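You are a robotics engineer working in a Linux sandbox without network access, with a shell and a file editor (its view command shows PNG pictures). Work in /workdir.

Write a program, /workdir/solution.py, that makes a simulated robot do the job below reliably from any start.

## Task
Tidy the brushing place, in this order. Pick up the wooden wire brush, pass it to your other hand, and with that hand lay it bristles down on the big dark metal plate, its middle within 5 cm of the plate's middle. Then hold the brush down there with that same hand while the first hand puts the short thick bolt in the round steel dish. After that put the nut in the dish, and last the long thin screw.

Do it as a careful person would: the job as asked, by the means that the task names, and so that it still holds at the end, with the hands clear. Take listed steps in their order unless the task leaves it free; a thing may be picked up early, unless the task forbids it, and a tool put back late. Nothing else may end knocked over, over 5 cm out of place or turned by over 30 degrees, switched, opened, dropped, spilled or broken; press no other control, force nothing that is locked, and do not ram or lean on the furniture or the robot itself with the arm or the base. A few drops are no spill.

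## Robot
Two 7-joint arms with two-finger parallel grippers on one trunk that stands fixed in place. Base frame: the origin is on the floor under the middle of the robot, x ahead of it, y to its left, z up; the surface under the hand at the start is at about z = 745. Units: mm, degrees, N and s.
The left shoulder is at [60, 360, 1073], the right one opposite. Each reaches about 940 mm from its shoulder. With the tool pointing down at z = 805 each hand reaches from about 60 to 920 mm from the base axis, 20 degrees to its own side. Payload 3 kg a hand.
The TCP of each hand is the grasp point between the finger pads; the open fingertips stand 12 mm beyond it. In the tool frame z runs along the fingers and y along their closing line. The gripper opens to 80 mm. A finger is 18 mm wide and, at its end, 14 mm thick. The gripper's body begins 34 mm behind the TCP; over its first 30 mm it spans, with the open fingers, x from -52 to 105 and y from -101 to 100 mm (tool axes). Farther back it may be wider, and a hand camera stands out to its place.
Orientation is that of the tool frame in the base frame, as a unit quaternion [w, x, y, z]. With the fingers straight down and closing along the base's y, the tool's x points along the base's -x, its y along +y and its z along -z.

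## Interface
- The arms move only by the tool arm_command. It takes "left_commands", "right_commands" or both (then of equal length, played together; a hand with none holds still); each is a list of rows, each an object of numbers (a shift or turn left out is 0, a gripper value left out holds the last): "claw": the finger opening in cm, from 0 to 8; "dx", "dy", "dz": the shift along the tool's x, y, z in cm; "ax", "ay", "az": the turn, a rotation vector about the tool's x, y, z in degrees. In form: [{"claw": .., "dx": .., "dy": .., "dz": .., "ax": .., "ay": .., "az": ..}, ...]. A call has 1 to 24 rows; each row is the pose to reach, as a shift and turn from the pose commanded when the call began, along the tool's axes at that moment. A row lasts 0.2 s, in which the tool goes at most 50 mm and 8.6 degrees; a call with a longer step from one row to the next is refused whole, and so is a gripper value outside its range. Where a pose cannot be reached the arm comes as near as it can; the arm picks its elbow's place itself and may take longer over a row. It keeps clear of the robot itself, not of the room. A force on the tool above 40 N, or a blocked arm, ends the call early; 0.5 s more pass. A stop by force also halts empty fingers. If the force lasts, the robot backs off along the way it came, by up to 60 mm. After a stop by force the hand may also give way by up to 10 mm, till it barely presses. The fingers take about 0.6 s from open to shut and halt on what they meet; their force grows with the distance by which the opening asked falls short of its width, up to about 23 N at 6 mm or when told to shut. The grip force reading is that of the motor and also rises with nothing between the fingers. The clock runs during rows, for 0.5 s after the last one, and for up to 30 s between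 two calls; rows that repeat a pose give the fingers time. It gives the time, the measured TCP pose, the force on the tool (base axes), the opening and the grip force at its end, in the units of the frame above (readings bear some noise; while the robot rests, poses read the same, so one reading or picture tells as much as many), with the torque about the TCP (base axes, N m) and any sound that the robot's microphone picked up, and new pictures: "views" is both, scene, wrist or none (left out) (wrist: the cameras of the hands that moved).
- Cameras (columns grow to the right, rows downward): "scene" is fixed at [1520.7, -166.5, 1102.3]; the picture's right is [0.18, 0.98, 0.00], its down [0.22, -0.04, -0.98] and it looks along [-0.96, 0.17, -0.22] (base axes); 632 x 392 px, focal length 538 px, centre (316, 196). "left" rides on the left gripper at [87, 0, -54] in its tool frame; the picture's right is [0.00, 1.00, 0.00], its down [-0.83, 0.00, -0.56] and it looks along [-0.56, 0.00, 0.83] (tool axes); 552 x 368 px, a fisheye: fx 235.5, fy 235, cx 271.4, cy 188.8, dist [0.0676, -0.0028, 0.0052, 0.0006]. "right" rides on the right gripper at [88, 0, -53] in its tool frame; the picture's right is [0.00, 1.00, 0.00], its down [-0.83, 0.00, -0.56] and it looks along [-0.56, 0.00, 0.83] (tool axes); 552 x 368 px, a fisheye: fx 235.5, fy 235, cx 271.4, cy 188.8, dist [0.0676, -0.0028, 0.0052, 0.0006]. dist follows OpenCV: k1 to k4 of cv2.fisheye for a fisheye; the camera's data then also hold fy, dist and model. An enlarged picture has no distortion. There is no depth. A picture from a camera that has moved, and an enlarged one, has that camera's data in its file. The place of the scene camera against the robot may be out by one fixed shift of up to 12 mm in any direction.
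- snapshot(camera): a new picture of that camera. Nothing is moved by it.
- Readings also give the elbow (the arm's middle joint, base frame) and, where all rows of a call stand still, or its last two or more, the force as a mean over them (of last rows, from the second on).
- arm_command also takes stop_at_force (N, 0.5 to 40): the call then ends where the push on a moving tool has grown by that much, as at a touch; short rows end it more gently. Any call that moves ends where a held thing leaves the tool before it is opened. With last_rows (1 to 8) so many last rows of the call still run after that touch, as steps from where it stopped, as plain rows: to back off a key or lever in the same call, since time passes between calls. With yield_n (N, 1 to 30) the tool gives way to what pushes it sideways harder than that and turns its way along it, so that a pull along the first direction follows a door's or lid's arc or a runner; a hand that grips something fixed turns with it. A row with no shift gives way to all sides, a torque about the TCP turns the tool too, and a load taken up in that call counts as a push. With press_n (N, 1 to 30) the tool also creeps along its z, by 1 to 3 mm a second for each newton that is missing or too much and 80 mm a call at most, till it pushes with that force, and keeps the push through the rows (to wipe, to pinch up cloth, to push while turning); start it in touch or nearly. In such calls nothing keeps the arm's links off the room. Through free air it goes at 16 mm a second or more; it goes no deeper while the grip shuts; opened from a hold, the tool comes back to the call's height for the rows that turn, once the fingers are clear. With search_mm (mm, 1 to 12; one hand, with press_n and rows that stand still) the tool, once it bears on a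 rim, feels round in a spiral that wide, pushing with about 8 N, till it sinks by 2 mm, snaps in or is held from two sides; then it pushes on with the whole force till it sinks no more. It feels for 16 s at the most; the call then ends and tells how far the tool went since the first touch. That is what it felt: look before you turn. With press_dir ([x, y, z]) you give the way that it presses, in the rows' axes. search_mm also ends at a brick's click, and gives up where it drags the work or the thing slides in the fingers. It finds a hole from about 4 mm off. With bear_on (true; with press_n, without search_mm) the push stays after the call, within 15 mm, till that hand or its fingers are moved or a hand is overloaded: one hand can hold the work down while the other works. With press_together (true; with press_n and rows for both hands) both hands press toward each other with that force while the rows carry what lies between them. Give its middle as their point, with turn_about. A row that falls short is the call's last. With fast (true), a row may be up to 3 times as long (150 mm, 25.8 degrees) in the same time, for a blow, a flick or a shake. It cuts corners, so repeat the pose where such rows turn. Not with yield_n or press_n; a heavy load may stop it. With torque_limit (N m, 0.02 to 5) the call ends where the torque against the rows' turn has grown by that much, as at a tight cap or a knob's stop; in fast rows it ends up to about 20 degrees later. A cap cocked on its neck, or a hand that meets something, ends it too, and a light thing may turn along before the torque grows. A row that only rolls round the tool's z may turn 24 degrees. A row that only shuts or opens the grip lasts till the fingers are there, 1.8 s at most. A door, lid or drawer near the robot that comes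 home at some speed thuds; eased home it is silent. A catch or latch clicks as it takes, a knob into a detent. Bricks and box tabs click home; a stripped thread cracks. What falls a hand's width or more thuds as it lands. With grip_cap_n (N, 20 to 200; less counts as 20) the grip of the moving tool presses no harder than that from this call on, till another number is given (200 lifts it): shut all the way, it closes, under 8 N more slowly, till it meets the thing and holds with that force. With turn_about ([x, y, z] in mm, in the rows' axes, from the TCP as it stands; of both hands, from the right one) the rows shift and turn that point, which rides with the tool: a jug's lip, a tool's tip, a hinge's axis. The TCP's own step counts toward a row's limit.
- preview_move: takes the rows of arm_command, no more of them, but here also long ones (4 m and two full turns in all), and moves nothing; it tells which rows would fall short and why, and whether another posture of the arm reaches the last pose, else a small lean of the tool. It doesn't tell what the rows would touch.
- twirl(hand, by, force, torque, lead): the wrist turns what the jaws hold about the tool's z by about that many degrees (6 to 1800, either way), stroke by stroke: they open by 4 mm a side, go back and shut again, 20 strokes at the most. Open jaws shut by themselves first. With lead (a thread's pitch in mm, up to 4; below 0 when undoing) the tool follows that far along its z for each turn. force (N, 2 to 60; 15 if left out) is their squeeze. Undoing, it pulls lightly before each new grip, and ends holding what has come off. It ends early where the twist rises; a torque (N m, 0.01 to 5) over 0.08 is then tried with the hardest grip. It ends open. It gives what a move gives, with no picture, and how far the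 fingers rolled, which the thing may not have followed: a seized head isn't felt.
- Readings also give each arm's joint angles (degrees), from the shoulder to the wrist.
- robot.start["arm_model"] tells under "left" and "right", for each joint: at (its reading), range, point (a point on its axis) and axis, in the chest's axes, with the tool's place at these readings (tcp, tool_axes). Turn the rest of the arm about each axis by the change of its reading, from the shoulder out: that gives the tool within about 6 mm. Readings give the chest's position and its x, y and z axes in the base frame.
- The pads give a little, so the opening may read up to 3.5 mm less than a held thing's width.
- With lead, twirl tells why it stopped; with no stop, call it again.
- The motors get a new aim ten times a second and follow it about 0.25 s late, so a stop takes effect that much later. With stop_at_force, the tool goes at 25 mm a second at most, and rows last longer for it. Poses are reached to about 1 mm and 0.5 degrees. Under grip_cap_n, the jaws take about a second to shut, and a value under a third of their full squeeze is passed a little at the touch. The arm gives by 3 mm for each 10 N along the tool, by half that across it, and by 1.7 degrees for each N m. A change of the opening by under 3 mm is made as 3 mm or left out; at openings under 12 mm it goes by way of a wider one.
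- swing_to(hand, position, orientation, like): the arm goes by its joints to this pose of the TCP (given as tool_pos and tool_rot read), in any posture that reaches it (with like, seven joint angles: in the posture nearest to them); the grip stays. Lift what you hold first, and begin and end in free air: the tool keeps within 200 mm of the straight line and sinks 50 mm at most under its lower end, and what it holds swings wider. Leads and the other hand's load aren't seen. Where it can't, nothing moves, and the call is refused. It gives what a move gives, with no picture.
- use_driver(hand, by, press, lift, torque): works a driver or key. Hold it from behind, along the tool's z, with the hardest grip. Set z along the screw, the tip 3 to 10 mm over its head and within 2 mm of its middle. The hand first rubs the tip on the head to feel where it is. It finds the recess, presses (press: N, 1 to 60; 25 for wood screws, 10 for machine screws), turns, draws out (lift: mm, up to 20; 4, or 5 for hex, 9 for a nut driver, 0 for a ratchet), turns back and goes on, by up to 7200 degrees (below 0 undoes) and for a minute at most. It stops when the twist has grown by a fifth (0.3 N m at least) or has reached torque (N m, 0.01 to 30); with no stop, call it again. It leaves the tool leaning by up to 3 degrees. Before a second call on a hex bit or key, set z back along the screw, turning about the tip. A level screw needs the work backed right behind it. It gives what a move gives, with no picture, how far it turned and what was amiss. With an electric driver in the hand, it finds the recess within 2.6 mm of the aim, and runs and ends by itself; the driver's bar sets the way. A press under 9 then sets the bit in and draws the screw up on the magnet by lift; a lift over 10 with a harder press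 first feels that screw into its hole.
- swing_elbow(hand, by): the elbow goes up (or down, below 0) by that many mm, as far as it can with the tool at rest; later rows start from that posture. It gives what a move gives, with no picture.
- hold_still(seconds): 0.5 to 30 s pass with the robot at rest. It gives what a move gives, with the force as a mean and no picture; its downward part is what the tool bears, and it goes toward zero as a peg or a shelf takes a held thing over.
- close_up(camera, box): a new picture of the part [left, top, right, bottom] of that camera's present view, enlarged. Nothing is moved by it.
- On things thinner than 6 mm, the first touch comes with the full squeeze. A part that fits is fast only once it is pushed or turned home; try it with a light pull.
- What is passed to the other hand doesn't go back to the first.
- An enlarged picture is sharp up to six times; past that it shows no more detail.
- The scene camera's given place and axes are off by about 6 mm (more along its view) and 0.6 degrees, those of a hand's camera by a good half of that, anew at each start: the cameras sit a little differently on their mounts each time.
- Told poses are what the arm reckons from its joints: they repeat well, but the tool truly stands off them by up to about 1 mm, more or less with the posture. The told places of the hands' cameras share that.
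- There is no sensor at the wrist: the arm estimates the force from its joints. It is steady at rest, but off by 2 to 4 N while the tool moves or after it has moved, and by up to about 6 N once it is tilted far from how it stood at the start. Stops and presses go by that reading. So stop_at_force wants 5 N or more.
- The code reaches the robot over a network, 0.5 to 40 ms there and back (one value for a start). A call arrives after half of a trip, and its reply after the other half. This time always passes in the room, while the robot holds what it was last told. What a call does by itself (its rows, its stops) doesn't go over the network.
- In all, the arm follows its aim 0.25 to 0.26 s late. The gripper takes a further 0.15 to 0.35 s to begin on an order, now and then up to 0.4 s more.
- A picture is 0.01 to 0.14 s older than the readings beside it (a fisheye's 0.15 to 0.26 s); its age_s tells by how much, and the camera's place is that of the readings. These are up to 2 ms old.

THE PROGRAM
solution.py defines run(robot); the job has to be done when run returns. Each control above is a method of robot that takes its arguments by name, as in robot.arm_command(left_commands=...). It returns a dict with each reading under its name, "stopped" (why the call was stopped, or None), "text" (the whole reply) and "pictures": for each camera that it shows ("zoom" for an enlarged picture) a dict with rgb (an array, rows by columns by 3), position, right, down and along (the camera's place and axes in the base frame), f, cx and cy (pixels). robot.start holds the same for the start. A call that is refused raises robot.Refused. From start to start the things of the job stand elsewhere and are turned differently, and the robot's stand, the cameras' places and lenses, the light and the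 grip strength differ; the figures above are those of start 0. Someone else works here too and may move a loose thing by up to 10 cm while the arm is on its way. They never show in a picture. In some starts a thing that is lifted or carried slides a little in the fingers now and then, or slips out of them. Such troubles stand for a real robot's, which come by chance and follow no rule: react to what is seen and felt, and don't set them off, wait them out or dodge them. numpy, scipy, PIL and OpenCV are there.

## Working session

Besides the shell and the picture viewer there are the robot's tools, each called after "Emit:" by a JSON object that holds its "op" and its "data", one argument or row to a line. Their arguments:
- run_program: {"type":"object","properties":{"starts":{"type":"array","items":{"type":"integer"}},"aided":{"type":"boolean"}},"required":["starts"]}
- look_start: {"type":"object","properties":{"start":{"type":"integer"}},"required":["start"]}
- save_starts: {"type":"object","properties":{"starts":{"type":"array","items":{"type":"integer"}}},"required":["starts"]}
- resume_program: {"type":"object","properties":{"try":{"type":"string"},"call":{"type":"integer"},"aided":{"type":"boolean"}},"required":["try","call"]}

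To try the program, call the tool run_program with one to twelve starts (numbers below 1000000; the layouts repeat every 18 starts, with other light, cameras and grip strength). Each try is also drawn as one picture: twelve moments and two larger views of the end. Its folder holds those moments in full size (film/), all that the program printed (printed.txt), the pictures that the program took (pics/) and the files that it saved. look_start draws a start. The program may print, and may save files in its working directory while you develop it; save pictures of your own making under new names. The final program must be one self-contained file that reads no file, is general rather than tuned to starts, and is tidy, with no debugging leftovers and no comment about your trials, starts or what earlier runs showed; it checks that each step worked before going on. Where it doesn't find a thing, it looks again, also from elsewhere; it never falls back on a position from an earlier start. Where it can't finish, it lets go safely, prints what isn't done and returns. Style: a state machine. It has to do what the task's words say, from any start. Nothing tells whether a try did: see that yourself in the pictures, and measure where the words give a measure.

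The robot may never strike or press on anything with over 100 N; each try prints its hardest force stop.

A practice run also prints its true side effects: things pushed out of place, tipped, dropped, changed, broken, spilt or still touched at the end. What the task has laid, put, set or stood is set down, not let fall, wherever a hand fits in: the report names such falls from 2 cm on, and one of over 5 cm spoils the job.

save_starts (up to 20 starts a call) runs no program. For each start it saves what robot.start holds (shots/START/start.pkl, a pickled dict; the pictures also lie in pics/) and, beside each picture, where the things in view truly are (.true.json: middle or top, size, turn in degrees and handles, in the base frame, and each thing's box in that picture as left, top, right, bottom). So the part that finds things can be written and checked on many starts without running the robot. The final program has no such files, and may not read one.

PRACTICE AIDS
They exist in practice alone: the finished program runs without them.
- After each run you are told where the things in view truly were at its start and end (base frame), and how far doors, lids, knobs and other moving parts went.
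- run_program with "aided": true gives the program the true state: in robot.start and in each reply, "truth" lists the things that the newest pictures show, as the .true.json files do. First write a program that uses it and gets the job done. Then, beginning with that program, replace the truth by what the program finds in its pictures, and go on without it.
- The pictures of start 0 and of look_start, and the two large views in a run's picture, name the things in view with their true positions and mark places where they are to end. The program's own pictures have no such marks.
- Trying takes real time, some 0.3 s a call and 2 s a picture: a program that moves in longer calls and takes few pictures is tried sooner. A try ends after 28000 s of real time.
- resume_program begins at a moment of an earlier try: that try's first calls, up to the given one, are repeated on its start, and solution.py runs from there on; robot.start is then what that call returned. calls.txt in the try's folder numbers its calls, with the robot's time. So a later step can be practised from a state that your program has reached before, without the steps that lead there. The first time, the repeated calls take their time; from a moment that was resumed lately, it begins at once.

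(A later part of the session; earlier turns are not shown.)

```bash
cd /workdir && ls && ls runs | tail -30 && wc -l src/* dev/* && cat src/a_head.py src/b_geom.py
```

```text
__pycache__
dev
pics
runs
shots
solution.py
src
start0
summ.py
013_start5
013_start6
013_start7
013_start8
013_start9
014_start11
014_start16
014_start18
014_start19
014_start20
014_start21
014_start22
014_start23
014_start24
014_start25
014_start26
014_start7
015_start27
016_start0
016_start1
016_start10
016_start11
016_start2
016_start3
016_start4
016_start5
016_start6
016_start7
016_start8
016_start9
    83 src/a_head.py
   159 src/b_geom.py
   157 src/c_arm.py
   294 src/d_see.py
   487 src/e_job.py
    35 dev/base.py
     5 dev/build.sh
    44 dev/cal.py
    39 dev/cal2.py
    16 dev/cam.py
    25 dev/col.py
    23 dev/drop.py
  1175 dev/good_v1.py
    32 dev/lib.py
     3 dev/log.py
    11 dev/mont.py
    25 dev/p1.py
    18 dev/p2.py
    79 dev/p3.py
    24 dev/p4.py
    19 dev/p5.py
    18 dev/prof.py
     3 dev/sub.py
    71 dev/tail.py
    50 dev/twist.py
  2895 total
"""Tidy the brushing place with two arms.

The right hand picks up the wire brush and passes it to the left, which lays it
on the plate and holds it down while the right puts the bolt in the dish; the
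nut and the screw follow. Everything is found with the hand cameras, looked at
again just before it is touched, and checked afterwards.

Lengths are in mm, angles in degrees and places in the base frame.
"""
import collections
import contextlib
import enum
import itertools
import math

import cv2
import numpy as np
from scipy import ndimage, optimize
from scipy.spatial.transform import Rotation

# ---------------------------------------------------------------- the things

Look = collections.namedtuple("Look", "distance slant")
Thing = collections.namedtuple("Thing", "name look")
PLATE = Thing("plate", Look(380, 16))
DISH = Thing("dish", Look(210, 32))  # seen more steeply, its floor mirrors the hand
BRUSH = Thing("brush", Look(320, 16))

Part = collections.namedtuple("Part", "name look length thickness seen_lengths dish_side")
BOLT = Part("bolt", Look(200, 16), 45, 8, (33, 60), 1)
NUT = Part("nut", Look(200, 16), 15, 14, (9, 27), -1)
SCREW = Part("screw", Look(200, 16), 75, 5, (62, 92), 0)
PARTS = (BOLT, NUT, SCREW)

BENCH_Z = 745.0
PLATE_HALF, PLATE_Z = np.array([220.0, 145.0]), BENCH_Z + 16
DISH_RADIUS, DISH_RIM_Z = 75.0, BENCH_Z + 42
DISH_FLOOR_RADIUS, DISH_FLOOR_Z = 57.0, BENCH_Z + 14

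# The brush's frame lies in its wood, halfway along: x towards the head, z away from the
# bristles. Its outline is a list of (x, half width); the handle slopes up a little.
BRUSH_OUTLINE = np.array([(-137, 3), (-133, 9), (-126, 11.6), (-60, 10.1), (-18, 9.3), (-9, 10),
                          (0, 12.2), (9, 14.3), (17, 15), (117, 15), (126, 11.5), (131, 4)])
BRISTLES = ((8, 124), (-11, 11), (-29.5, -6))
WOOD_HALF_THICKNESS, HANDLE_SLOPE, HEAD_WIDTH, ROLL_ON_SIDE = 6.4, 0.035, 30.0, 83.0
# Places along the brush. Only its head hangs level in a grip, so a pass uses the head's two ends.
HANDLE, NECK, BALANCE, TIP = -112.0, 11.0, 50.0, 101.0

# ----------------------------------------------------------------- the robot

SHOULDERS = {"left": np.array([60.0, 360.0, 1073.0]), "right": np.array([60.0, -360.0, 1073.0])}
REACH = 950.0
WRIST_BEHIND_TCP, WRIST_OFFSET, WRIST_RADIUS, ARM_SPAN = 207.0, 88.0, 70.0, 708.0
# Heading of the tool's x against the arm's bearing with the last joint at mid range.
MID_HEADING = {"left": 135.0, "right": 225.0}
CAMERA_IN_TOOL, CAMERA_TILT = np.array([87.0, 0.0, -52.5]), 34.0
BODY_ROW = 330  # from this row on, a hand's camera shows the gripper's body
# Outline of a black finger pad, fully open, as the hand's camera sees it.
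PAD_OUTLINE = np.array([(9, -49.7, 10), (9, -38.6, 10.1), (3, -40, 10.1), (3, -37.5, 8.3),
                        (-3, -38.5, 6.3), (-3, -39.4, 2.1), (-9, -41.1, 1.6), (-9, -41.4, -3),
                        (-9, -48.8, -3.3), (9, -48.8, -4)])
FULL_OPENING, BRUSH_OPENING = 80.0, 56.0
TOUCH_N, HOLD_N = 7.0, 12.0

# ------------------------------------------------------------------- the job

TRAVEL_Z = BENCH_Z + 115
LOW_CARRY_Z, HIGH_CARRY_Z = BENCH_Z + 72, BENCH_Z + 92
PASS_PLACE = np.array([600.0, 0.0, BENCH_Z])
SEARCH_LOOK = Look(330, 16)
CENTRED = 35.0  # the brush is laid anew if it is seen farther than this from the plate's middle
MOST_TRIES = 10

UP, LEVEL = np.array([0.0, 0.0, 1.0]), np.eye(3)


class Trouble(Exception):
    """A step did not work; the job lets go, looks again and retries."""


class Stuck(Exception):
    """The job cannot be finished."""


# ------------------------------------------------------------------ geometry

def along(heading):
    return np.array([math.cos(math.radians(heading)), math.sin(math.radians(heading)), 0.0])


def heading_of(vector):
    return math.degrees(math.atan2(vector[1], vector[0]))


def wrapped(angle):
    return (angle + 180.0) % 360.0 - 180.0


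def at_height(point, z):
    return np.array([point[0], point[1], z], dtype=float)


def level_distance(a, b):
    return math.hypot(a[0] - b[0], a[1] - b[1])


def normalized(vectors):
    return vectors / (np.linalg.norm(vectors, axis=-1, keepdims=True) + 1e-9)


def axes(yaw, pitch=0.0, roll=0.0):
    """Axes whose x has this yaw, dips by the pitch, and about which they are rolled."""
    return Rotation.from_euler("ZYX", [yaw, pitch, roll], degrees=True).as_matrix()


def tool_axes(heading, lean=0.0):
    """A tool that points down, its camera towards the heading and leaning that way."""
    return axes(heading, 0.0, 180.0) @ axes(0.0, -lean)


class Pose:
    """A frame: origin p and axes R."""

    def __init__(self, p, R):
        self.p, self.R = np.array(p, dtype=float), R

    def __matmul__(self, other):
        return Pose(self.place(other.p), self.R @ other.R)

    def inverse(self):
        return Pose(-self.R.T @ self.p, self.R.T)

    def place(self, points):
        return np.asarray(points, dtype=float) @ self.R.T + self.p

    def shifted(self, shift):
        return Pose(self.p + shift, self.R)

    def raised_to(self, z):
        return Pose(at_height(self.p, z), self.R)

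    def backed(self, distance):
        return self.shifted(-distance * self.R[:, 2])

    def angle_to(self, other):
        return math.degrees(Rotation.from_matrix(self.R.T @ other.R).magnitude())

    @property
    def angles(self):
        return Rotation.from_matrix(self.R).as_euler("ZYX", degrees=True)

    @property
    def heading(self):
        return heading_of(self.R[:, 0])


def box_points(ranges, counts):
    lines = [np.linspace(low, high, count) for (low, high), count in zip(ranges, counts)]
    return np.stack(np.meshgrid(*lines), axis=-1).reshape(-1, 3)


def finger_points(opening):
    """Points on the finger at the tool's +y."""
    inner = opening / 2
    return np.array([(x, inner + depth * (14 + 0.45 * max(0, -4 - z)), z)
                     for x in (-9, 0, 9) for depth in (0, 0.5, 1) for z in np.linspace(12, -34, 8)])


def hand_points(opening):
    """Points on the fingers, body and camera of a hand and round its wrist, in its tool frame."""
    finger = finger_points(opening)
    wrist = [along(turn) * (WRIST_OFFSET + WRIST_RADIUS) - UP * WRIST_BEHIND_TCP
             for turn in range(0, 360, 15)]
    return np.vstack([finger, finger * [1, -1, 1], wrist,
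                      box_points(((-18, 18), (-100, 100), (-34, -34)), (3, 21, 1)),
                      box_points(((-30, 30), (-100, 100), (-64, -64)), (2, 11, 1)),
                      box_points(((-52, -30), (-16, 16), (-52, -52)), (3, 3, 1)),
                      box_points(((70, 105), (-18, 18), (-44, -44)), (4, 3, 1))])


def standing_on(pose, z, load=()):
    """The pose at the height where the fingertips, or points of their load, touch a level surface."""
    return pose.shifted(UP * (z - pose.place([*finger_points(0), *load])[:, 2].min()))


def wood_points(first, last):
    """Points on the brush's wood between two places along it, in the brush's frame."""
    stations = np.r_[BRUSH_OUTLINE[:, 0], np.arange(-110, 110, 20)]
    return np.array([(x, side * (np.interp(x, *BRUSH_OUTLINE.T) - inset),
                      z * WOOD_HALF_THICKNESS - min(x, 0) * HANDLE_SLOPE)
                     for x in stations if first <= x <= last for side in (-1, 1)
                     for inset, z in ((1, -1), (0, -0.6), (0, 0), (3, 0.6), (7, 1))])


WOOD_PIECES = [wood_points(-140, -18), wood_points(-18, 17), wood_points(17, 140)]
BRISTLE_POINTS = box_points(BRISTLES, (8, 2, 2))
BRUSH_POINTS = np.vstack([*WOOD_PIECES, BRISTLE_POINTS])


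def beyond_plate(points):
    """How far points in the plate's frame lie outside its outline."""
    return (np.abs(points[..., :2]) - PLATE_HALF).max(axis=-1)


def beyond_dish(points):
    """How far points in the dish's frame lie outside its rim."""
    return np.linalg.norm(points[..., :2], axis=-1) - DISH_RADIUS


class Bench(dict):
    """The pose in which each thing was last seen."""

    def floor(self, points, margin=0.0):
        """The height of the plate or of the bench under these points."""
        if PLATE not in self:
            return BENCH_Z
        over_plate = beyond_plate(self[PLATE].inverse().place(points)) < margin
        return np.where(over_plate, PLATE_Z, BENCH_Z)

    def grounded(self, brush):
        """The brush at the height where it just touches the plate or the bench."""
        points = brush.place(BRUSH_POINTS)
        return brush.shifted(UP * (self.floor(points) - points[:, 2]).max())

    def resting_brush(self, place, yaw, roll):
        """The brush as it comes to rest here, which may be across the plate's edge."""
        return min((self.grounded(Pose(place, axes(yaw, pitch, roll))) for pitch in range(-12, 13)),
                   key=lambda brush: brush.place([BALANCE, 0, 0])[2])

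    def clearance(self, points, but=None):
        """The least gap between these points and the plate, the dish and the small parts."""
        gaps = [np.maximum(beyond(self[thing].inverse().place(points)), points[:, 2] - top)
                for thing, beyond, top in ((PLATE, beyond_plate, PLATE_Z), (DISH, beyond_dish, DISH_RIM_Z))]
        gaps += [(np.abs(self[part].inverse().place(points)) - [part.length / 2, 7, 8]).max(axis=1)
                 for part in PARTS if part in self and part is not but]
        return np.min(gaps)

    def is_free(self, points, gap):
        """Whether these points keep so far from the things and from the bench itself."""
        return min(self.clearance(points), points[:, 2].min() - BENCH_Z) > gap
```

```bash
cd /workdir && cat src/c_arm.py
```

```text
# -------------------------------------------------------------------- motion

class Link:
    """The robot and its newest readings."""

    def __init__(self, robot):
        self.robot, self.readings = robot, robot.start

    def call(self, control, **arguments):
        try:
            reply = getattr(self.robot, control)(**arguments)
        except self.robot.Refused as refusal:
            raise Trouble(f"{control} was refused: {refusal}") from refusal
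        if "left_tool_pos" in reply:
            self.readings = reply
        return reply


class Arm:
    """One arm with its gripper."""

    def __init__(self, link, side):
        self.link, self.side, self.shoulder = link, side, SHOULDERS[side]
        self.outward = math.copysign(90.0, self.shoulder[1])
        self.picked_at = None

    @property
    def pose(self):
        w, x, y, z = self.link.readings[f"{self.side}_tool_rot"]
        return Pose(self.link.readings[f"{self.side}_tool_pos"],
                    Rotation.from_quat([x, y, z, w]).as_matrix())

    @property
    def opening(self):
        return self.link.readings[f"{self.side}_grip_width"]

    @property
    def upward_force(self):
        return self.link.readings[f"{self.side}_wrist_force"][2]

    @property
    def holding(self):
        return self.opening > 2 and self.link.readings[f"{self.side}_grasp_force"] > 8

    def bearing(self, point):
        return heading_of(point - self.shoulder)

    def twist(self, pose):
        """The tool's turn about the vertical, counted as the last joint has to go."""
        _, _, z, w = Rotation.from_matrix(pose.R @ tool_axes(0).T).as_quat()
        middle = self.bearing(pose.p) + MID_HEADING[self.side]
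        return middle + wrapped(2 * math.degrees(math.atan2(z, w)) - middle)

    def spare(self, pose):
        """What is left of the arm's length (mm) or of its last joint's range (degrees) here."""
        wrist = pose.backed(WRIST_BEHIND_TCP).p - self.shoulder
        ahead = wrist @ pose.R[:, 2]
        aside = np.linalg.norm(wrist - ahead * pose.R[:, 2]) - WRIST_OFFSET
        turn = self.twist(pose) - self.bearing(pose.p) - MID_HEADING[self.side]
        return min(ARM_SPAN - math.hypot(ahead, aside), 150 - abs(turn))

    def easiest(self, options, allowed=lambda pose: True):
        """Of pairs (cost, pose), the allowed pose in reach that is cheapest, strain included."""
        def total(option):
            cost, pose = option
            turn = self.twist(pose) - self.bearing(pose.p) - (180 + MID_HEADING[self.side]) / 2
            return cost + abs(turn) / 8 + max(0, 20 - self.spare(pose)) / 2

        return next((pose for _, pose in sorted(options, key=total)
                     if self.spare(pose) > 0 and allowed(pose)), None)

    def reaches(self, *goals):
        """Whether the robot itself finds the way through these poses."""
        path = self.path(goals, step=60.0, turn=20.0)
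        keep = np.linspace(len(path) - 1, 0, min(len(path), 24)).round().astype(int)[::-1]
        rows = self.rows([path[index] for index in keep])
        reply = self.link.call("preview_move", **{f"{self.side}_commands": rows})
        return "fall short" not in reply["text"]

    def path(self, goals, step, turn):
        """Poses that lead through the goals in straight lines, in steps of at most this size."""
        def numbers(pose):
            twist = self.twist(pose)
            tilt = Rotation.from_matrix(axes(-twist) @ pose.R @ tool_axes(0).T)
            return np.r_[pose.p, twist, tilt.as_rotvec(degrees=True)]

        poses = []
        for start, end in itertools.pairwise(map(numbers, [self.pose, *goals])):
            change = end - start
            count = max(np.linalg.norm(change[:3]) / step, np.linalg.norm(change[3:]) / turn, 1)
            for now in np.linspace(start, end, math.ceil(count) + 1)[1:]:
                tilt = Rotation.from_rotvec(now[4:], degrees=True).as_matrix()
                poses.append(Pose(now[:3], axes(now[3]) @ tilt @ tool_axes(0)))
        return poses

    def rows(self, poses, opening=None):
        origin, rows = self.pose.inverse(), []
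        for pose in poses:
            seen = origin @ pose
            values = np.r_[seen.p / 10, Rotation.from_matrix(seen.R).as_rotvec(degrees=True)]
            rows.append(dict(zip(("dx", "dy", "dz", "ax", "ay", "az"), values.tolist())))
            if opening is not None:
                rows[-1]["claw"] = float(opening) / 10
        return rows

    def command(self, rows, **options):
        return self.link.call("arm_command", **{f"{self.side}_commands": rows}, **options)

    def follow(self, poses, opening=None, **options):
        """Go through the poses; gives the reason if the robot stopped on the way."""
        for first in range(0, len(poses), 20):
            stopped = self.command(self.rows(poses[first:first + 20], opening), **options)["stopped"]
            if stopped:
                return stopped
        return None

    def move(self, *goals, step=40.0, turn=7.0, opening=None, slack=8.0, **options):
        """Go through the goals without touching anything, and end within the slack of the last."""
        stopped = self.follow(self.path(goals, step, turn), opening, **options)
        if stopped:
            raise Trouble(stopped.split(";")[0])
        if math.dist(self.pose.p, goals[-1].p) > slack or self.pose.angle_to(goals[-1]) > slack / 2:
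            raise Trouble(f"the {self.side} arm fell short")

    def travel(self, goal, **options):
        """Go to the goal above everything on the bench."""
        corners = [pose.raised_to(TRAVEL_Z) for pose in (self.pose, goal) if pose.p[2] < TRAVEL_Z - 5]
        self.move(*corners, goal, **options)

    def park(self):
        self.travel(Pose([430, 0, BENCH_Z + 255] + 420 * along(self.outward), tool_axes(180)), slack=50)

    def carry(self, *goals):
        self.move(*goals, step=25.0, turn=6.0)
        if not self.holding:
            raise Trouble(f"the {self.side} hand lost its load")

    def touch(self, contact, early, late):
        """Go to where a touch is expected, creeping from that much before to that much after it.

        Gives how far the tool stopped above the expected place, or None without a touch.
        """
        way = normalized(contact.p - self.pose.p)
        creep = [contact.shifted(way * past) for past in np.arange(-early, late + 1, 1.1)]
        stopped = self.follow(self.path(creep[:1], 5.0, 2.0) + creep[1:], stop_at_force=TOUCH_N)
        return self.pose.p[2] - contact.p[2] if stopped and "force" in stopped else None

    def set_opening(self, opening):
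        self.command([{"claw": float(min(opening, FULL_OPENING)) / 10}] * 3)

    def put_back(self):
        """Set the load down where it was picked up, or else right here."""
        if self.picked_at is not None:
            way = [pose.raised_to(HIGH_CARRY_Z) for pose in (self.pose, self.picked_at)]
            self.follow(self.path(way, 25, 6))
        self.follow(self.path([standing_on(self.pose, BENCH_Z - 3)], 1.5, 2), stop_at_force=TOUCH_N)
```

```bash
cd /workdir && cat src/e_job.py
```

```text
# ------------------------------------------------------------------ planning

def head_grip(end, lean=None):
    """A hand on one end of the brush's head, leaning away from the other, in the brush's frame."""
    heading, usual_lean = (180, 14) if end < BALANCE else (0, 20)
    return Pose([end, 0, 0], tool_axes(heading, usual_lean if lean is None else lean))


def plan_head_grip(hand, bench):
    """The easiest grip on the brush's head, if the hand reaches one."""
    leans = {NECK: (14, 12, 16), TIP: (20, 17, 23, 26)}
    options = [(2 * rank, bench[BRUSH] @ head_grip(end, lean))
               for end in leans for rank, lean in enumerate(leans[end])]
    points = hand_points(BRUSH_OPENING)
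    return hand.easiest(options, lambda pose: bench.is_free(pose.place(points), 3))


def handle_grips(bench, leans):
    """Pairs (cost, pose) of the grips on the handle's end that meet nothing."""
    brush, points = bench[BRUSH], hand_points(BRUSH_OPENING)
    place = brush.place([HANDLE, 0, -HANDLE * HANDLE_SLOPE])
    place[2] = max(place[2], bench.floor(place, 30) + 15)
    grips = [(lean, Pose(place, tool_axes(brush.heading + turn, lean)))
             for turn in (180, 0) for lean in leans]
    return [(lean, grip) for lean, grip in grips if bench.is_free(grip.place(points), 1)]


def plan_pull(hand, bench):
    """A shift of the brush towards the middle of the hand's reach that keeps clear of other things."""
    def room(pull):
        return min(10, *(bench.clearance(points + pull * share) for share in (0.5, 1)))

    points = bench[BRUSH].place(BRUSH_POINTS)
    heading = heading_of(hand.shoulder + along(hand.bearing(PASS_PLACE)) * 550 - bench[BRUSH].p)
    return max((along(heading + turn) * 80 for turn in (0, 25, -25, 50, -50)), key=room)


def plan_twist(bench, grip, way):
    """Poses that roll the brush by its handle while its head stays down, and that then let it sink.

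    The hand cannot lie flat on the bench, so the handle rises as it turns. For the way down the
    hand is open and turns back about its lower finger, on which the handle rests.
    """
    brush = bench[BRUSH]
    yaw, _, roll = brush.angles
    nose = Pose([BRISTLES[0][1], 0, 0], LEVEL)
    hold, shut, opened = (brush @ nose).inverse() @ grip, hand_points(20), hand_points(FULL_OPENING)
    rolling = []
    for turn in way * np.linspace(6, 73, 12):
        place = (brush @ nose).p - along(yaw + 90) * math.radians(turn) * 24
        poses = (bench.grounded(Pose(place, axes(yaw, pitch, roll + turn)) @ nose.inverse()) @ nose @ hold
                 for pitch in range(4, 35))
        rolling.append(next((pose for pose in poses if bench.is_free(pose.place(shut), 6)), None))
        if rolling[-1] is None:
            return None
    pad = Pose([0, math.copysign(FULL_OPENING / 2, -rolling[-1].R[2, 1]), 0], LEVEL)
    lower, sinking = rolling[-1] @ pad, []
    for turn in way * np.linspace(6, 36, 6):
        R = axes(yaw, 0, -turn) @ axes(-yaw) @ lower.R
        poses = (Pose(at_height(lower.p, BENCH_Z + z), R) @ pad.inverse() for z in range(10, 300, 2))
        sinking.append(next(pose for pose in poses if bench.is_free(pose.place(opened), 5)))
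    return rolling, sinking


def plan_press(hand, brush):
    """The pose in which the shut fingertips stand on the back of the brush's head, if in reach."""
    options = []
    for place, turn, lean in itertools.product((60, 45, 30), (0, 180), range(0, 25, 6)):
        top = brush.place([place, 0, WOOD_HALF_THICKNESS])
        pose = Pose(top, tool_axes(brush.heading + turn, lean)).backed(12)
        options.append((lean + (60 - place) / 3, standing_on(pose, top[2])))
    return hand.easiest(options)


def plan_lay(hand, bench, hold):
    """The pose in which the hand stands the brush on the plate's middle and can then press it."""
    middle = bench[PLATE].p
    options = [(nearer, bench.grounded(Pose(middle - along(hand.bearing(middle)) * nearer, axes(yaw))) @ hold)
               for yaw in range(0, 360, 10) for nearer in (0, 10, 20)]
    options = [(cost + abs(wrapped(pose.heading - hand.outward)) / 6, pose) for cost, pose in options]
    return hand.easiest(options, lambda pose: plan_press(hand, pose @ hold.inverse()) is not None)


def plan_pinch(hand, bench, part):
    """The pose in which the open fingers stand on the bench on both sides of a small part."""
    place, points = bench[part], hand_points(part.thickness + 16)
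    turns = range(0, 360, 15 if part is NUT else 180)
    shifts = [shift for shift in (0, -10, 10, -20, 20) if abs(shift) < part.length / 3]
    options = [(lean + abs(shift), standing_on(
        Pose(place.place([shift, 0, 0]), tool_axes(place.heading + turn, lean)).backed(8), BENCH_Z))
        for turn in turns for shift in shifts for lean in range(0, 25, 6)]
    return hand.easiest(options, lambda pose: bench.clearance(pose.place(points), but=part) > 2)


def plan_in_dish(hand, place, z, load=((0, 0, 0),)):
    """The pose that brings the hand's load, given by its ends, down to a height over a place."""
    bearing, options = hand.bearing(place), []
    for lean, nearer in itertools.product(range(0, 31, 3), (0, 7, 14, 20)):
        R = tool_axes(bearing + 180, lean)
        pose = Pose(place - along(bearing) * nearer - R @ np.mean(load, axis=0), R)
        options.append((lean + nearer / 4, standing_on(pose, z, load)))
    pose = hand.easiest(options)
    if pose is None:
        raise Stuck("the dish is out of reach")
    return pose


# ------------------------------------------------------------------- the job

State = enum.Enum("State", """SURVEY FIND_BRUSH TURN_UP DRAW_NEARER GRIP_BRUSH PASS_BRUSH LAY_BRUSH
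                              CHECK_BRUSH HOLD_DOWN FIND_PART NUDGE_DISH GRIP_PART PUT_PART CHECK_PART
                              RELEASE RECOVER DONE""")


class Job:
    """The state machine: each state is a method of the same name that returns the next state."""

    def __init__(self, robot):
        link = Link(robot)
        self.first, self.second = Hand(link, "right"), Hand(link, "left")
        self.bench = Bench()
        self.hold = None  # the holding hand's pose in the frame of what it holds
        self.passed = self.laid = self.pressing = False
        self.parts_left = list(PARTS)
        self.dish_home = self.contents = None

    def run(self):
        state, tries = State.SURVEY, collections.Counter()
        while state is not State.DONE:
            attempt = state, self.passed, len(self.parts_left)
            tries[attempt] += 1
            if tries[attempt] > MOST_TRIES:
                raise Stuck(f"{state.name} was tried {MOST_TRIES} times")
            try:
                state = getattr(self, state.name.lower())()
            except Trouble as trouble:
                print(f"{state.name}: {trouble}")
                state = State.RECOVER

    def not_done(self):
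        steps = [("passing the brush", self.passed), ("laying the brush on the plate", self.laid)]
        steps += [(f"putting the {part.name} in the dish", part not in self.parts_left) for part in PARTS]
        return [step for step, done in steps if not done]

    # ---- shared actions

    @property
    def brush_hand(self):
        return self.second if self.passed else self.first

    def spot(self, hand, thing):
        """Look for a thing in a hand's newest view, and note the parts that the first hand reaches."""
        view = hand.last_view
        found = {thing: FINDERS[thing](view, self.bench)} if thing in FINDERS else {}
        if hand is self.first:
            found.update((part, pose) for part, pose in find_parts(view, self.bench).items()
                         if level_distance(pose.p, hand.shoulder) < REACH)
        self.bench.update((thing, pose) for thing, pose in found.items() if pose is not None)
        return found.get(thing)

    def locate(self, hand, thing):
        """See a thing from close by: where it was last seen or, failing that, after a search."""
        places = [np.array([x, 0, BENCH_Z]) + along(hand.outward) * y
                  for y in (180, -60, 420) for x in (400, 620, 840)]
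        tour = [(place, SEARCH_LOOK) for place in places]
        if thing in self.bench:
            last = self.bench[thing].p
            tour.sort(key=lambda stop: level_distance(stop[0], last))
            tour[:0] = [(last, thing.look), (last, SEARCH_LOOK)]
        for place, look in tour:
            for _ in range(3):
                if self.pressing and level_distance(place, self.second.pose.p) < 150:
                    break
                found = hand.look_at(place, look) and self.spot(hand, thing)
                if not found:
                    break
                if look == thing.look and level_distance(found.p, place) < 40:
                    return found
                place, look = found.p, thing.look
        raise Stuck(f"the {thing.name} was not found")

    def approach_brush(self, hand, pose):
        """Hover before a pose on the brush and give it corrected by one more look from there."""
        brush = self.bench[BRUSH]
        hand.travel(pose.backed(45), opening=BRUSH_OPENING)
        seen = find_brush_near(hand.view(), brush)
        if seen is None:
            raise Trouble("the brush is no longer where it was seen")
        self.bench[BRUSH] = seen
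        corrected = seen @ brush.inverse() @ pose
        return corrected if hand.spare(corrected) > 0 else pose

    def shut_on(self, hand, grip, least, most):
        """Move the open fingers in along their length, shut them and check what they hold."""
        hand.move(grip.backed(25), step=15)
        hand.move(grip, stop_at_force=TOUCH_N + 2)
        hand.set_opening(0)
        if not (hand.holding and least < hand.opening < most):
            hand.set_opening(BRUSH_OPENING)
            raise Trouble(f"the {hand.side} hand missed the brush")

    def carry_brush(self, hand, goal):
        """Carry the brush level to above the goal, no higher than the things on the way need."""
        brush = hand.pose @ self.hold.inverse()
        level = Pose(brush.p, axes(brush.heading))
        for z in (LOW_CARRY_Z, HIGH_CARRY_Z):
            stops = [level.raised_to(z) @ self.hold, goal.raised_to(z) @ self.hold]
            brushes = [pose @ self.hold.inverse() for pose in hand.path(stops, 25, 6)]
            if all(self.bench.is_free(brush.place(BRUSH_POINTS), 18) for brush in brushes if brush.p[2] > z - 3):
                break
        try:
            hand.carry(*stops)
        finally:
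            self.bench[BRUSH] = hand.pose @ self.hold.inverse()

    def let_go(self):
        """Put back whatever is held, and lift the hands off the bench; a press goes on."""
        for hand in (self.first,) if self.pressing else (self.second, self.first):
            if hand.holding and not (hand is self.second and self.first.holding):
                hand.put_back()
            if hand.opening < 40:
                hand.set_opening(hand.opening + 16)
            if hand.pose.p[2] < TRAVEL_Z:
                hand.follow(hand.path([hand.pose.raised_to(TRAVEL_Z)], 15, 5))
            if hand is self.second:
                hand.park()

    # ---- the brush

    def survey(self):
        """Find the plate and the dish; the hand on the dish's side goes first."""
        hands = [self.first, self.second]
        for thing, hand in itertools.product(FINDERS, hands):
            self.spot(hand, thing)
        for hand in hands:
            hand.park()
        for thing, usual in ((PLATE, self.second), (DISH, self.first)):
            hand = usual if thing not in self.bench else min(
                hands, key=lambda hand: level_distance(hand.shoulder, self.bench[thing].p))
            self.locate(hand, thing)
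        self.dish_home = self.bench[DISH].p
        self.contents = dish_contents(hand.last_view, self.bench[DISH])
        if self.bench[DISH].p[1] > self.bench[PLATE].p[1]:
            self.first, self.second = sorted(hands, key=lambda hand: -hand.outward)
        self.second.park()
        return State.FIND_BRUSH

    def find_brush(self):
        self.laid = False
        (self.first if self.passed else self.second).park()
        brush = self.locate(self.brush_hand, BRUSH)
        return State.GRIP_BRUSH if brush.R[2, 2] > 0.8 else State.TURN_UP

    def turn_up(self):
        """Give a toppled brush a quarter turn, the short way to its bristles if the arm can."""
        hand = self.brush_hand
        short_way = -1 if self.bench[BRUSH].angles[2] > 0 else 1
        for way, (_, grip) in itertools.product((short_way, -short_way), handle_grips(self.bench, (0,))):
            twist = plan_twist(self.bench, grip, way)
            if twist and hand.spare(grip) > 0 and hand.reaches(grip, *twist[0], *twist[1]):
                break
        else:
            return State.DRAW_NEARER
        rolling, sinking = twist
        self.approach_brush(hand, grip)
        self.shut_on(hand, grip, 9, 27)
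        hand.move(*rolling, step=12, turn=4)
        hand.command([{"claw": opening / 10} for opening in range(24, 81, 8)])
        aside = hand.pose.R[:, 2] * [-30, -30, 0]
        hand.move(*sinking, sinking[-1].shifted(aside), sinking[-1].shifted(aside + 90 * UP), step=8, turn=3)
        return State.FIND_BRUSH

    def draw_nearer(self):
        """Pull the brush by its handle to where the arm has more room."""
        hand = self.brush_hand
        grip = hand.easiest(handle_grips(self.bench, range(0, 36, 5)))
        if grip is None:
            raise Stuck("the brush is out of reach")
        pull = plan_pull(hand, self.bench)
        grip = self.approach_brush(hand, grip)
        self.shut_on(hand, grip, 9, 27)
        hand.move(grip.shifted(pull + UP * 2), step=8)
        hand.set_opening(BRUSH_OPENING)
        self.bench[BRUSH] = self.bench[BRUSH].shifted(hand.pose.p - grip.p)
        return State.FIND_BRUSH

    def grip_brush(self):
        hand = self.brush_hand
        grip = plan_head_grip(hand, self.bench)
        if grip is None:
            return State.DRAW_NEARER
        self.shut_on(hand, self.approach_brush(hand, grip), HEAD_WIDTH - 5, HEAD_WIDTH + 4)
        self.hold, hand.picked_at = self.bench[BRUSH].inverse() @ hand.pose, hand.pose
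        return State.LAY_BRUSH if self.passed else State.PASS_BRUSH

    def pass_brush(self):
        """Hold the brush across in front of the robot; the other hand takes the head's free end."""
        giver, taker = self.first, self.second
        held, free = (NECK, TIP) if self.hold.p[0] < BALANCE else (TIP, NECK)
        across = Pose(PASS_PLACE, axes(giver.outward - head_grip(held).heading))
        self.carry_brush(giver, across @ Pose([-(NECK + TIP) / 2, 0, 0], LEVEL))

        beside = self.bench[BRUSH].place([free, 0, 75]) + along(taker.outward) * 25 - [130, 0, 0]
        taker.travel(Pose(beside, tool_axes(taker.outward)), opening=FULL_OPENING, slack=40)
        brush = find_held_brush(taker.view(), self.bench[BRUSH], held, free)
        if brush is None or not giver.holding:
            raise Trouble(f"the brush is not seen in the {giver.side} hand")
        grip = brush @ head_grip(free)
        taker.move(grip.backed(60), opening=BRUSH_OPENING)
        self.shut_on(taker, grip, HEAD_WIDTH - 5, HEAD_WIDTH + 4)

        self.passed, self.hold, taker.picked_at = True, brush.inverse() @ taker.pose, None
        giver.set_opening(BRUSH_OPENING)
        giver.move(giver.pose.backed(60), step=15)
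        giver.park()
        if not taker.holding:
            raise Trouble(f"the {taker.side} hand lost the brush")
        return State.LAY_BRUSH

    def lay_brush(self):
        hand = self.second
        contact = plan_lay(hand, self.bench, self.hold)
        if contact is None:
            raise Stuck("the plate is out of reach")
        self.carry_brush(hand, contact @ self.hold.inverse())
        above = hand.touch(contact, early=9, late=12)
        if above is None or above > 20 or not hand.holding:
            raise Trouble("the brush did not meet the plate")
        hand.set_opening(BRUSH_OPENING)
        hand.move(hand.pose.backed(50), step=15)
        self.laid = True
        return State.CHECK_BRUSH

    def check_brush(self):
        plate, brush = self.locate(self.second, PLATE), self.locate(self.second, BRUSH)
        if brush.R[2, 2] < 0.98 or level_distance(brush.p, plate.p) > CENTRED:
            print("The brush does not stand in the plate's middle.")
            return State.FIND_BRUSH
        if BOLT in self.parts_left:
            return State.HOLD_DOWN
        self.second.park()
        return State.FIND_PART if self.parts_left else State.DONE

    def hold_down(self):
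        hand = self.second
        contact = plan_press(hand, self.bench[BRUSH])
        if contact is None:
            return State.FIND_BRUSH
        contact = self.approach_brush(hand, contact)
        hand.move(contact.shifted(UP * 20), opening=0)
        hand.set_opening(0)
        above = hand.touch(contact, early=5, late=8)
        if above is None or above > 8:
            raise Trouble("the fingers did not meet the brush's back")
        self.pressing = True
        self.keep_pressing()
        return State.FIND_PART

    def keep_pressing(self):
        """See to it that the brush is pressed down, if this is the time for that."""
        hand = self.second
        if self.pressing and hand.upward_force < HOLD_N - 4:
            hand.command([{}] * 5, press_n=HOLD_N, press_dir=(-UP @ hand.pose.R).tolist(), bear_on=True)
            if hand.upward_force < HOLD_N / 2 or hand.pose.p[2] < self.bench[BRUSH].p[2] + 8:
                self.pressing = False
                raise Trouble("the brush is not held down")

    def release(self):
        self.pressing = False
        self.second.move(self.second.pose.shifted(UP * 35), step=8, slack=20)
        self.second.park()
        return State.FIND_PART

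    # ---- the small parts

    def find_part(self):
        self.locate(self.first, self.parts_left[0])
        return State.GRIP_PART

    def nudge_dish(self):
        """Push the dish from within, a little way off a part that lies under its rim."""
        hand, dish, part = self.first, self.bench[DISH], self.parts_left[0]
        away = normalized(at_height(dish.p - self.bench[part].p, 0))
        room = 44 - level_distance(dish.p, self.dish_home)
        if level_distance(dish.p, self.bench[part].p) > DISH_RADIUS + 50 or room < 10:
            raise Stuck(f"the {part.name} cannot be gripped where it lies")
        end = plan_in_dish(hand, dish.p + away * (55 + min(room, 30)), DISH_RIM_Z - 12)
        start = Pose(at_height(dish.p + away * 30, end.p[2]), end.R)
        hand.travel(start.raised_to(TRAVEL_Z), opening=0)
        hand.move(start, end, step=6, stop_at_force=TOUCH_N + 5)
        hand.move(end.shifted(-15 * away), step=8)
        self.locate(hand, DISH)
        return State.FIND_PART

    def grip_part(self):
        hand, part = self.first, self.parts_left[0]
        place, pinch = self.bench[part], plan_pinch(hand, self.bench, part)
        if pinch is None:
            return State.NUDGE_DISH
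        hand.travel(pinch.shifted(UP * 40), opening=45)
        hand.view()
        seen = self.spot(hand, part)
        if seen is None or level_distance(seen.p, place.p) > 10:
            raise Trouble(f"the {part.name} is no longer where it was seen")
        pinch = plan_pinch(hand, self.bench, part) or pinch
        self.keep_pressing()
        hand.move(pinch.shifted(UP * 20), opening=part.thickness + 16)
        above = hand.touch(pinch, early=5, late=5)
        if above is None or above > 4:
            raise Trouble(f"the fingers did not reach the bench beside the {part.name}")
        hand.move(hand.pose.shifted(UP))
        hand.set_opening(0)
        if not (hand.holding and abs(hand.opening - part.thickness) < 4):
            hand.set_opening(hand.opening + 16)
            raise Trouble(f"the {part.name} was missed")
        self.hold, hand.picked_at = seen.inverse() @ hand.pose, hand.pose
        return State.PUT_PART

    def put_part(self):
        hand, part = self.first, self.parts_left[0]
        load = self.hold.inverse().place([(side * part.length / 2, 0, -3) for side in (-1, 1)])
        try:
            hand.carry(standing_on(hand.pose, DISH_RIM_Z + 8, load))
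            for _ in range(3):
                dish = self.bench[DISH]
                place = dish.p + along(hand.bearing(dish.p) + 90) * 28 * part.dish_side
                contact = plan_in_dish(hand, place, DISH_FLOOR_Z, load)
                hand.carry(standing_on(contact, DISH_RIM_Z + 8, load))
                seen = find_dish(hand.view(), self.bench)
                if seen and level_distance(seen.p, dish.p) < 10:
                    break
                self.locate(hand, DISH)
            self.keep_pressing()
            # A leaning hand's load meets the floor first, and may swing level in the fingers.
            dip = contact.p[2] - standing_on(contact, DISH_FLOOR_Z).p[2]
            above = hand.touch(contact, early=6, late=6 + dip)
            if above is None or above > 16:
                raise Trouble("the fingers did not reach the dish's floor")
        finally:
            self.bench[part] = Pose(at_height(hand.pose.p, BENCH_Z), LEVEL)
        hand.set_opening(hand.opening + 10)
        hand.move(hand.pose.shifted(UP * 30), step=10)
        return State.CHECK_PART

    def check_part(self):
        """The part is in the dish once that shows more black than before, from one of two places."""
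        hand, part = self.first, self.parts_left[0]
        dish = self.locate(hand, DISH)
        contents = dish_contents(hand.last_view, dish)
        if not has_gained(contents, self.contents, part):
            view = hand.look_at(dish.p - along(hand.outward) * 70, DISH.look)
            contents = dish_contents(view or hand.last_view, dish)
        if not has_gained(contents, self.contents, part):
            return State.FIND_PART
        self.contents = contents
        self.bench.pop(self.parts_left.pop(0))
        if self.pressing:
            return State.RELEASE
        return State.FIND_PART if self.parts_left else State.CHECK_BRUSH

    def recover(self):
        """Let go, and take the job up again where it stands."""
        self.let_go()
        if self.dish_home is None:
            return State.SURVEY
        if not self.laid:
            return State.FIND_BRUSH
        if not self.parts_left or BOLT in self.parts_left and not self.pressing:
            return State.CHECK_BRUSH
        return State.CHECK_PART


def run(robot):
    job = Job(robot)
    try:
        job.run()
    except Stuck as reason:
        job.pressing = False
        with contextlib.suppress(Trouble):
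            job.let_go()
            job.first.park()
            job.second.park()
        print(f"Stopped because {reason}. Not done: {', '.join(job.not_done()) or 'the last check'}.")
    else:
        print("The brush stands on the plate; the bolt, the nut and the screw lie in the dish.")
```

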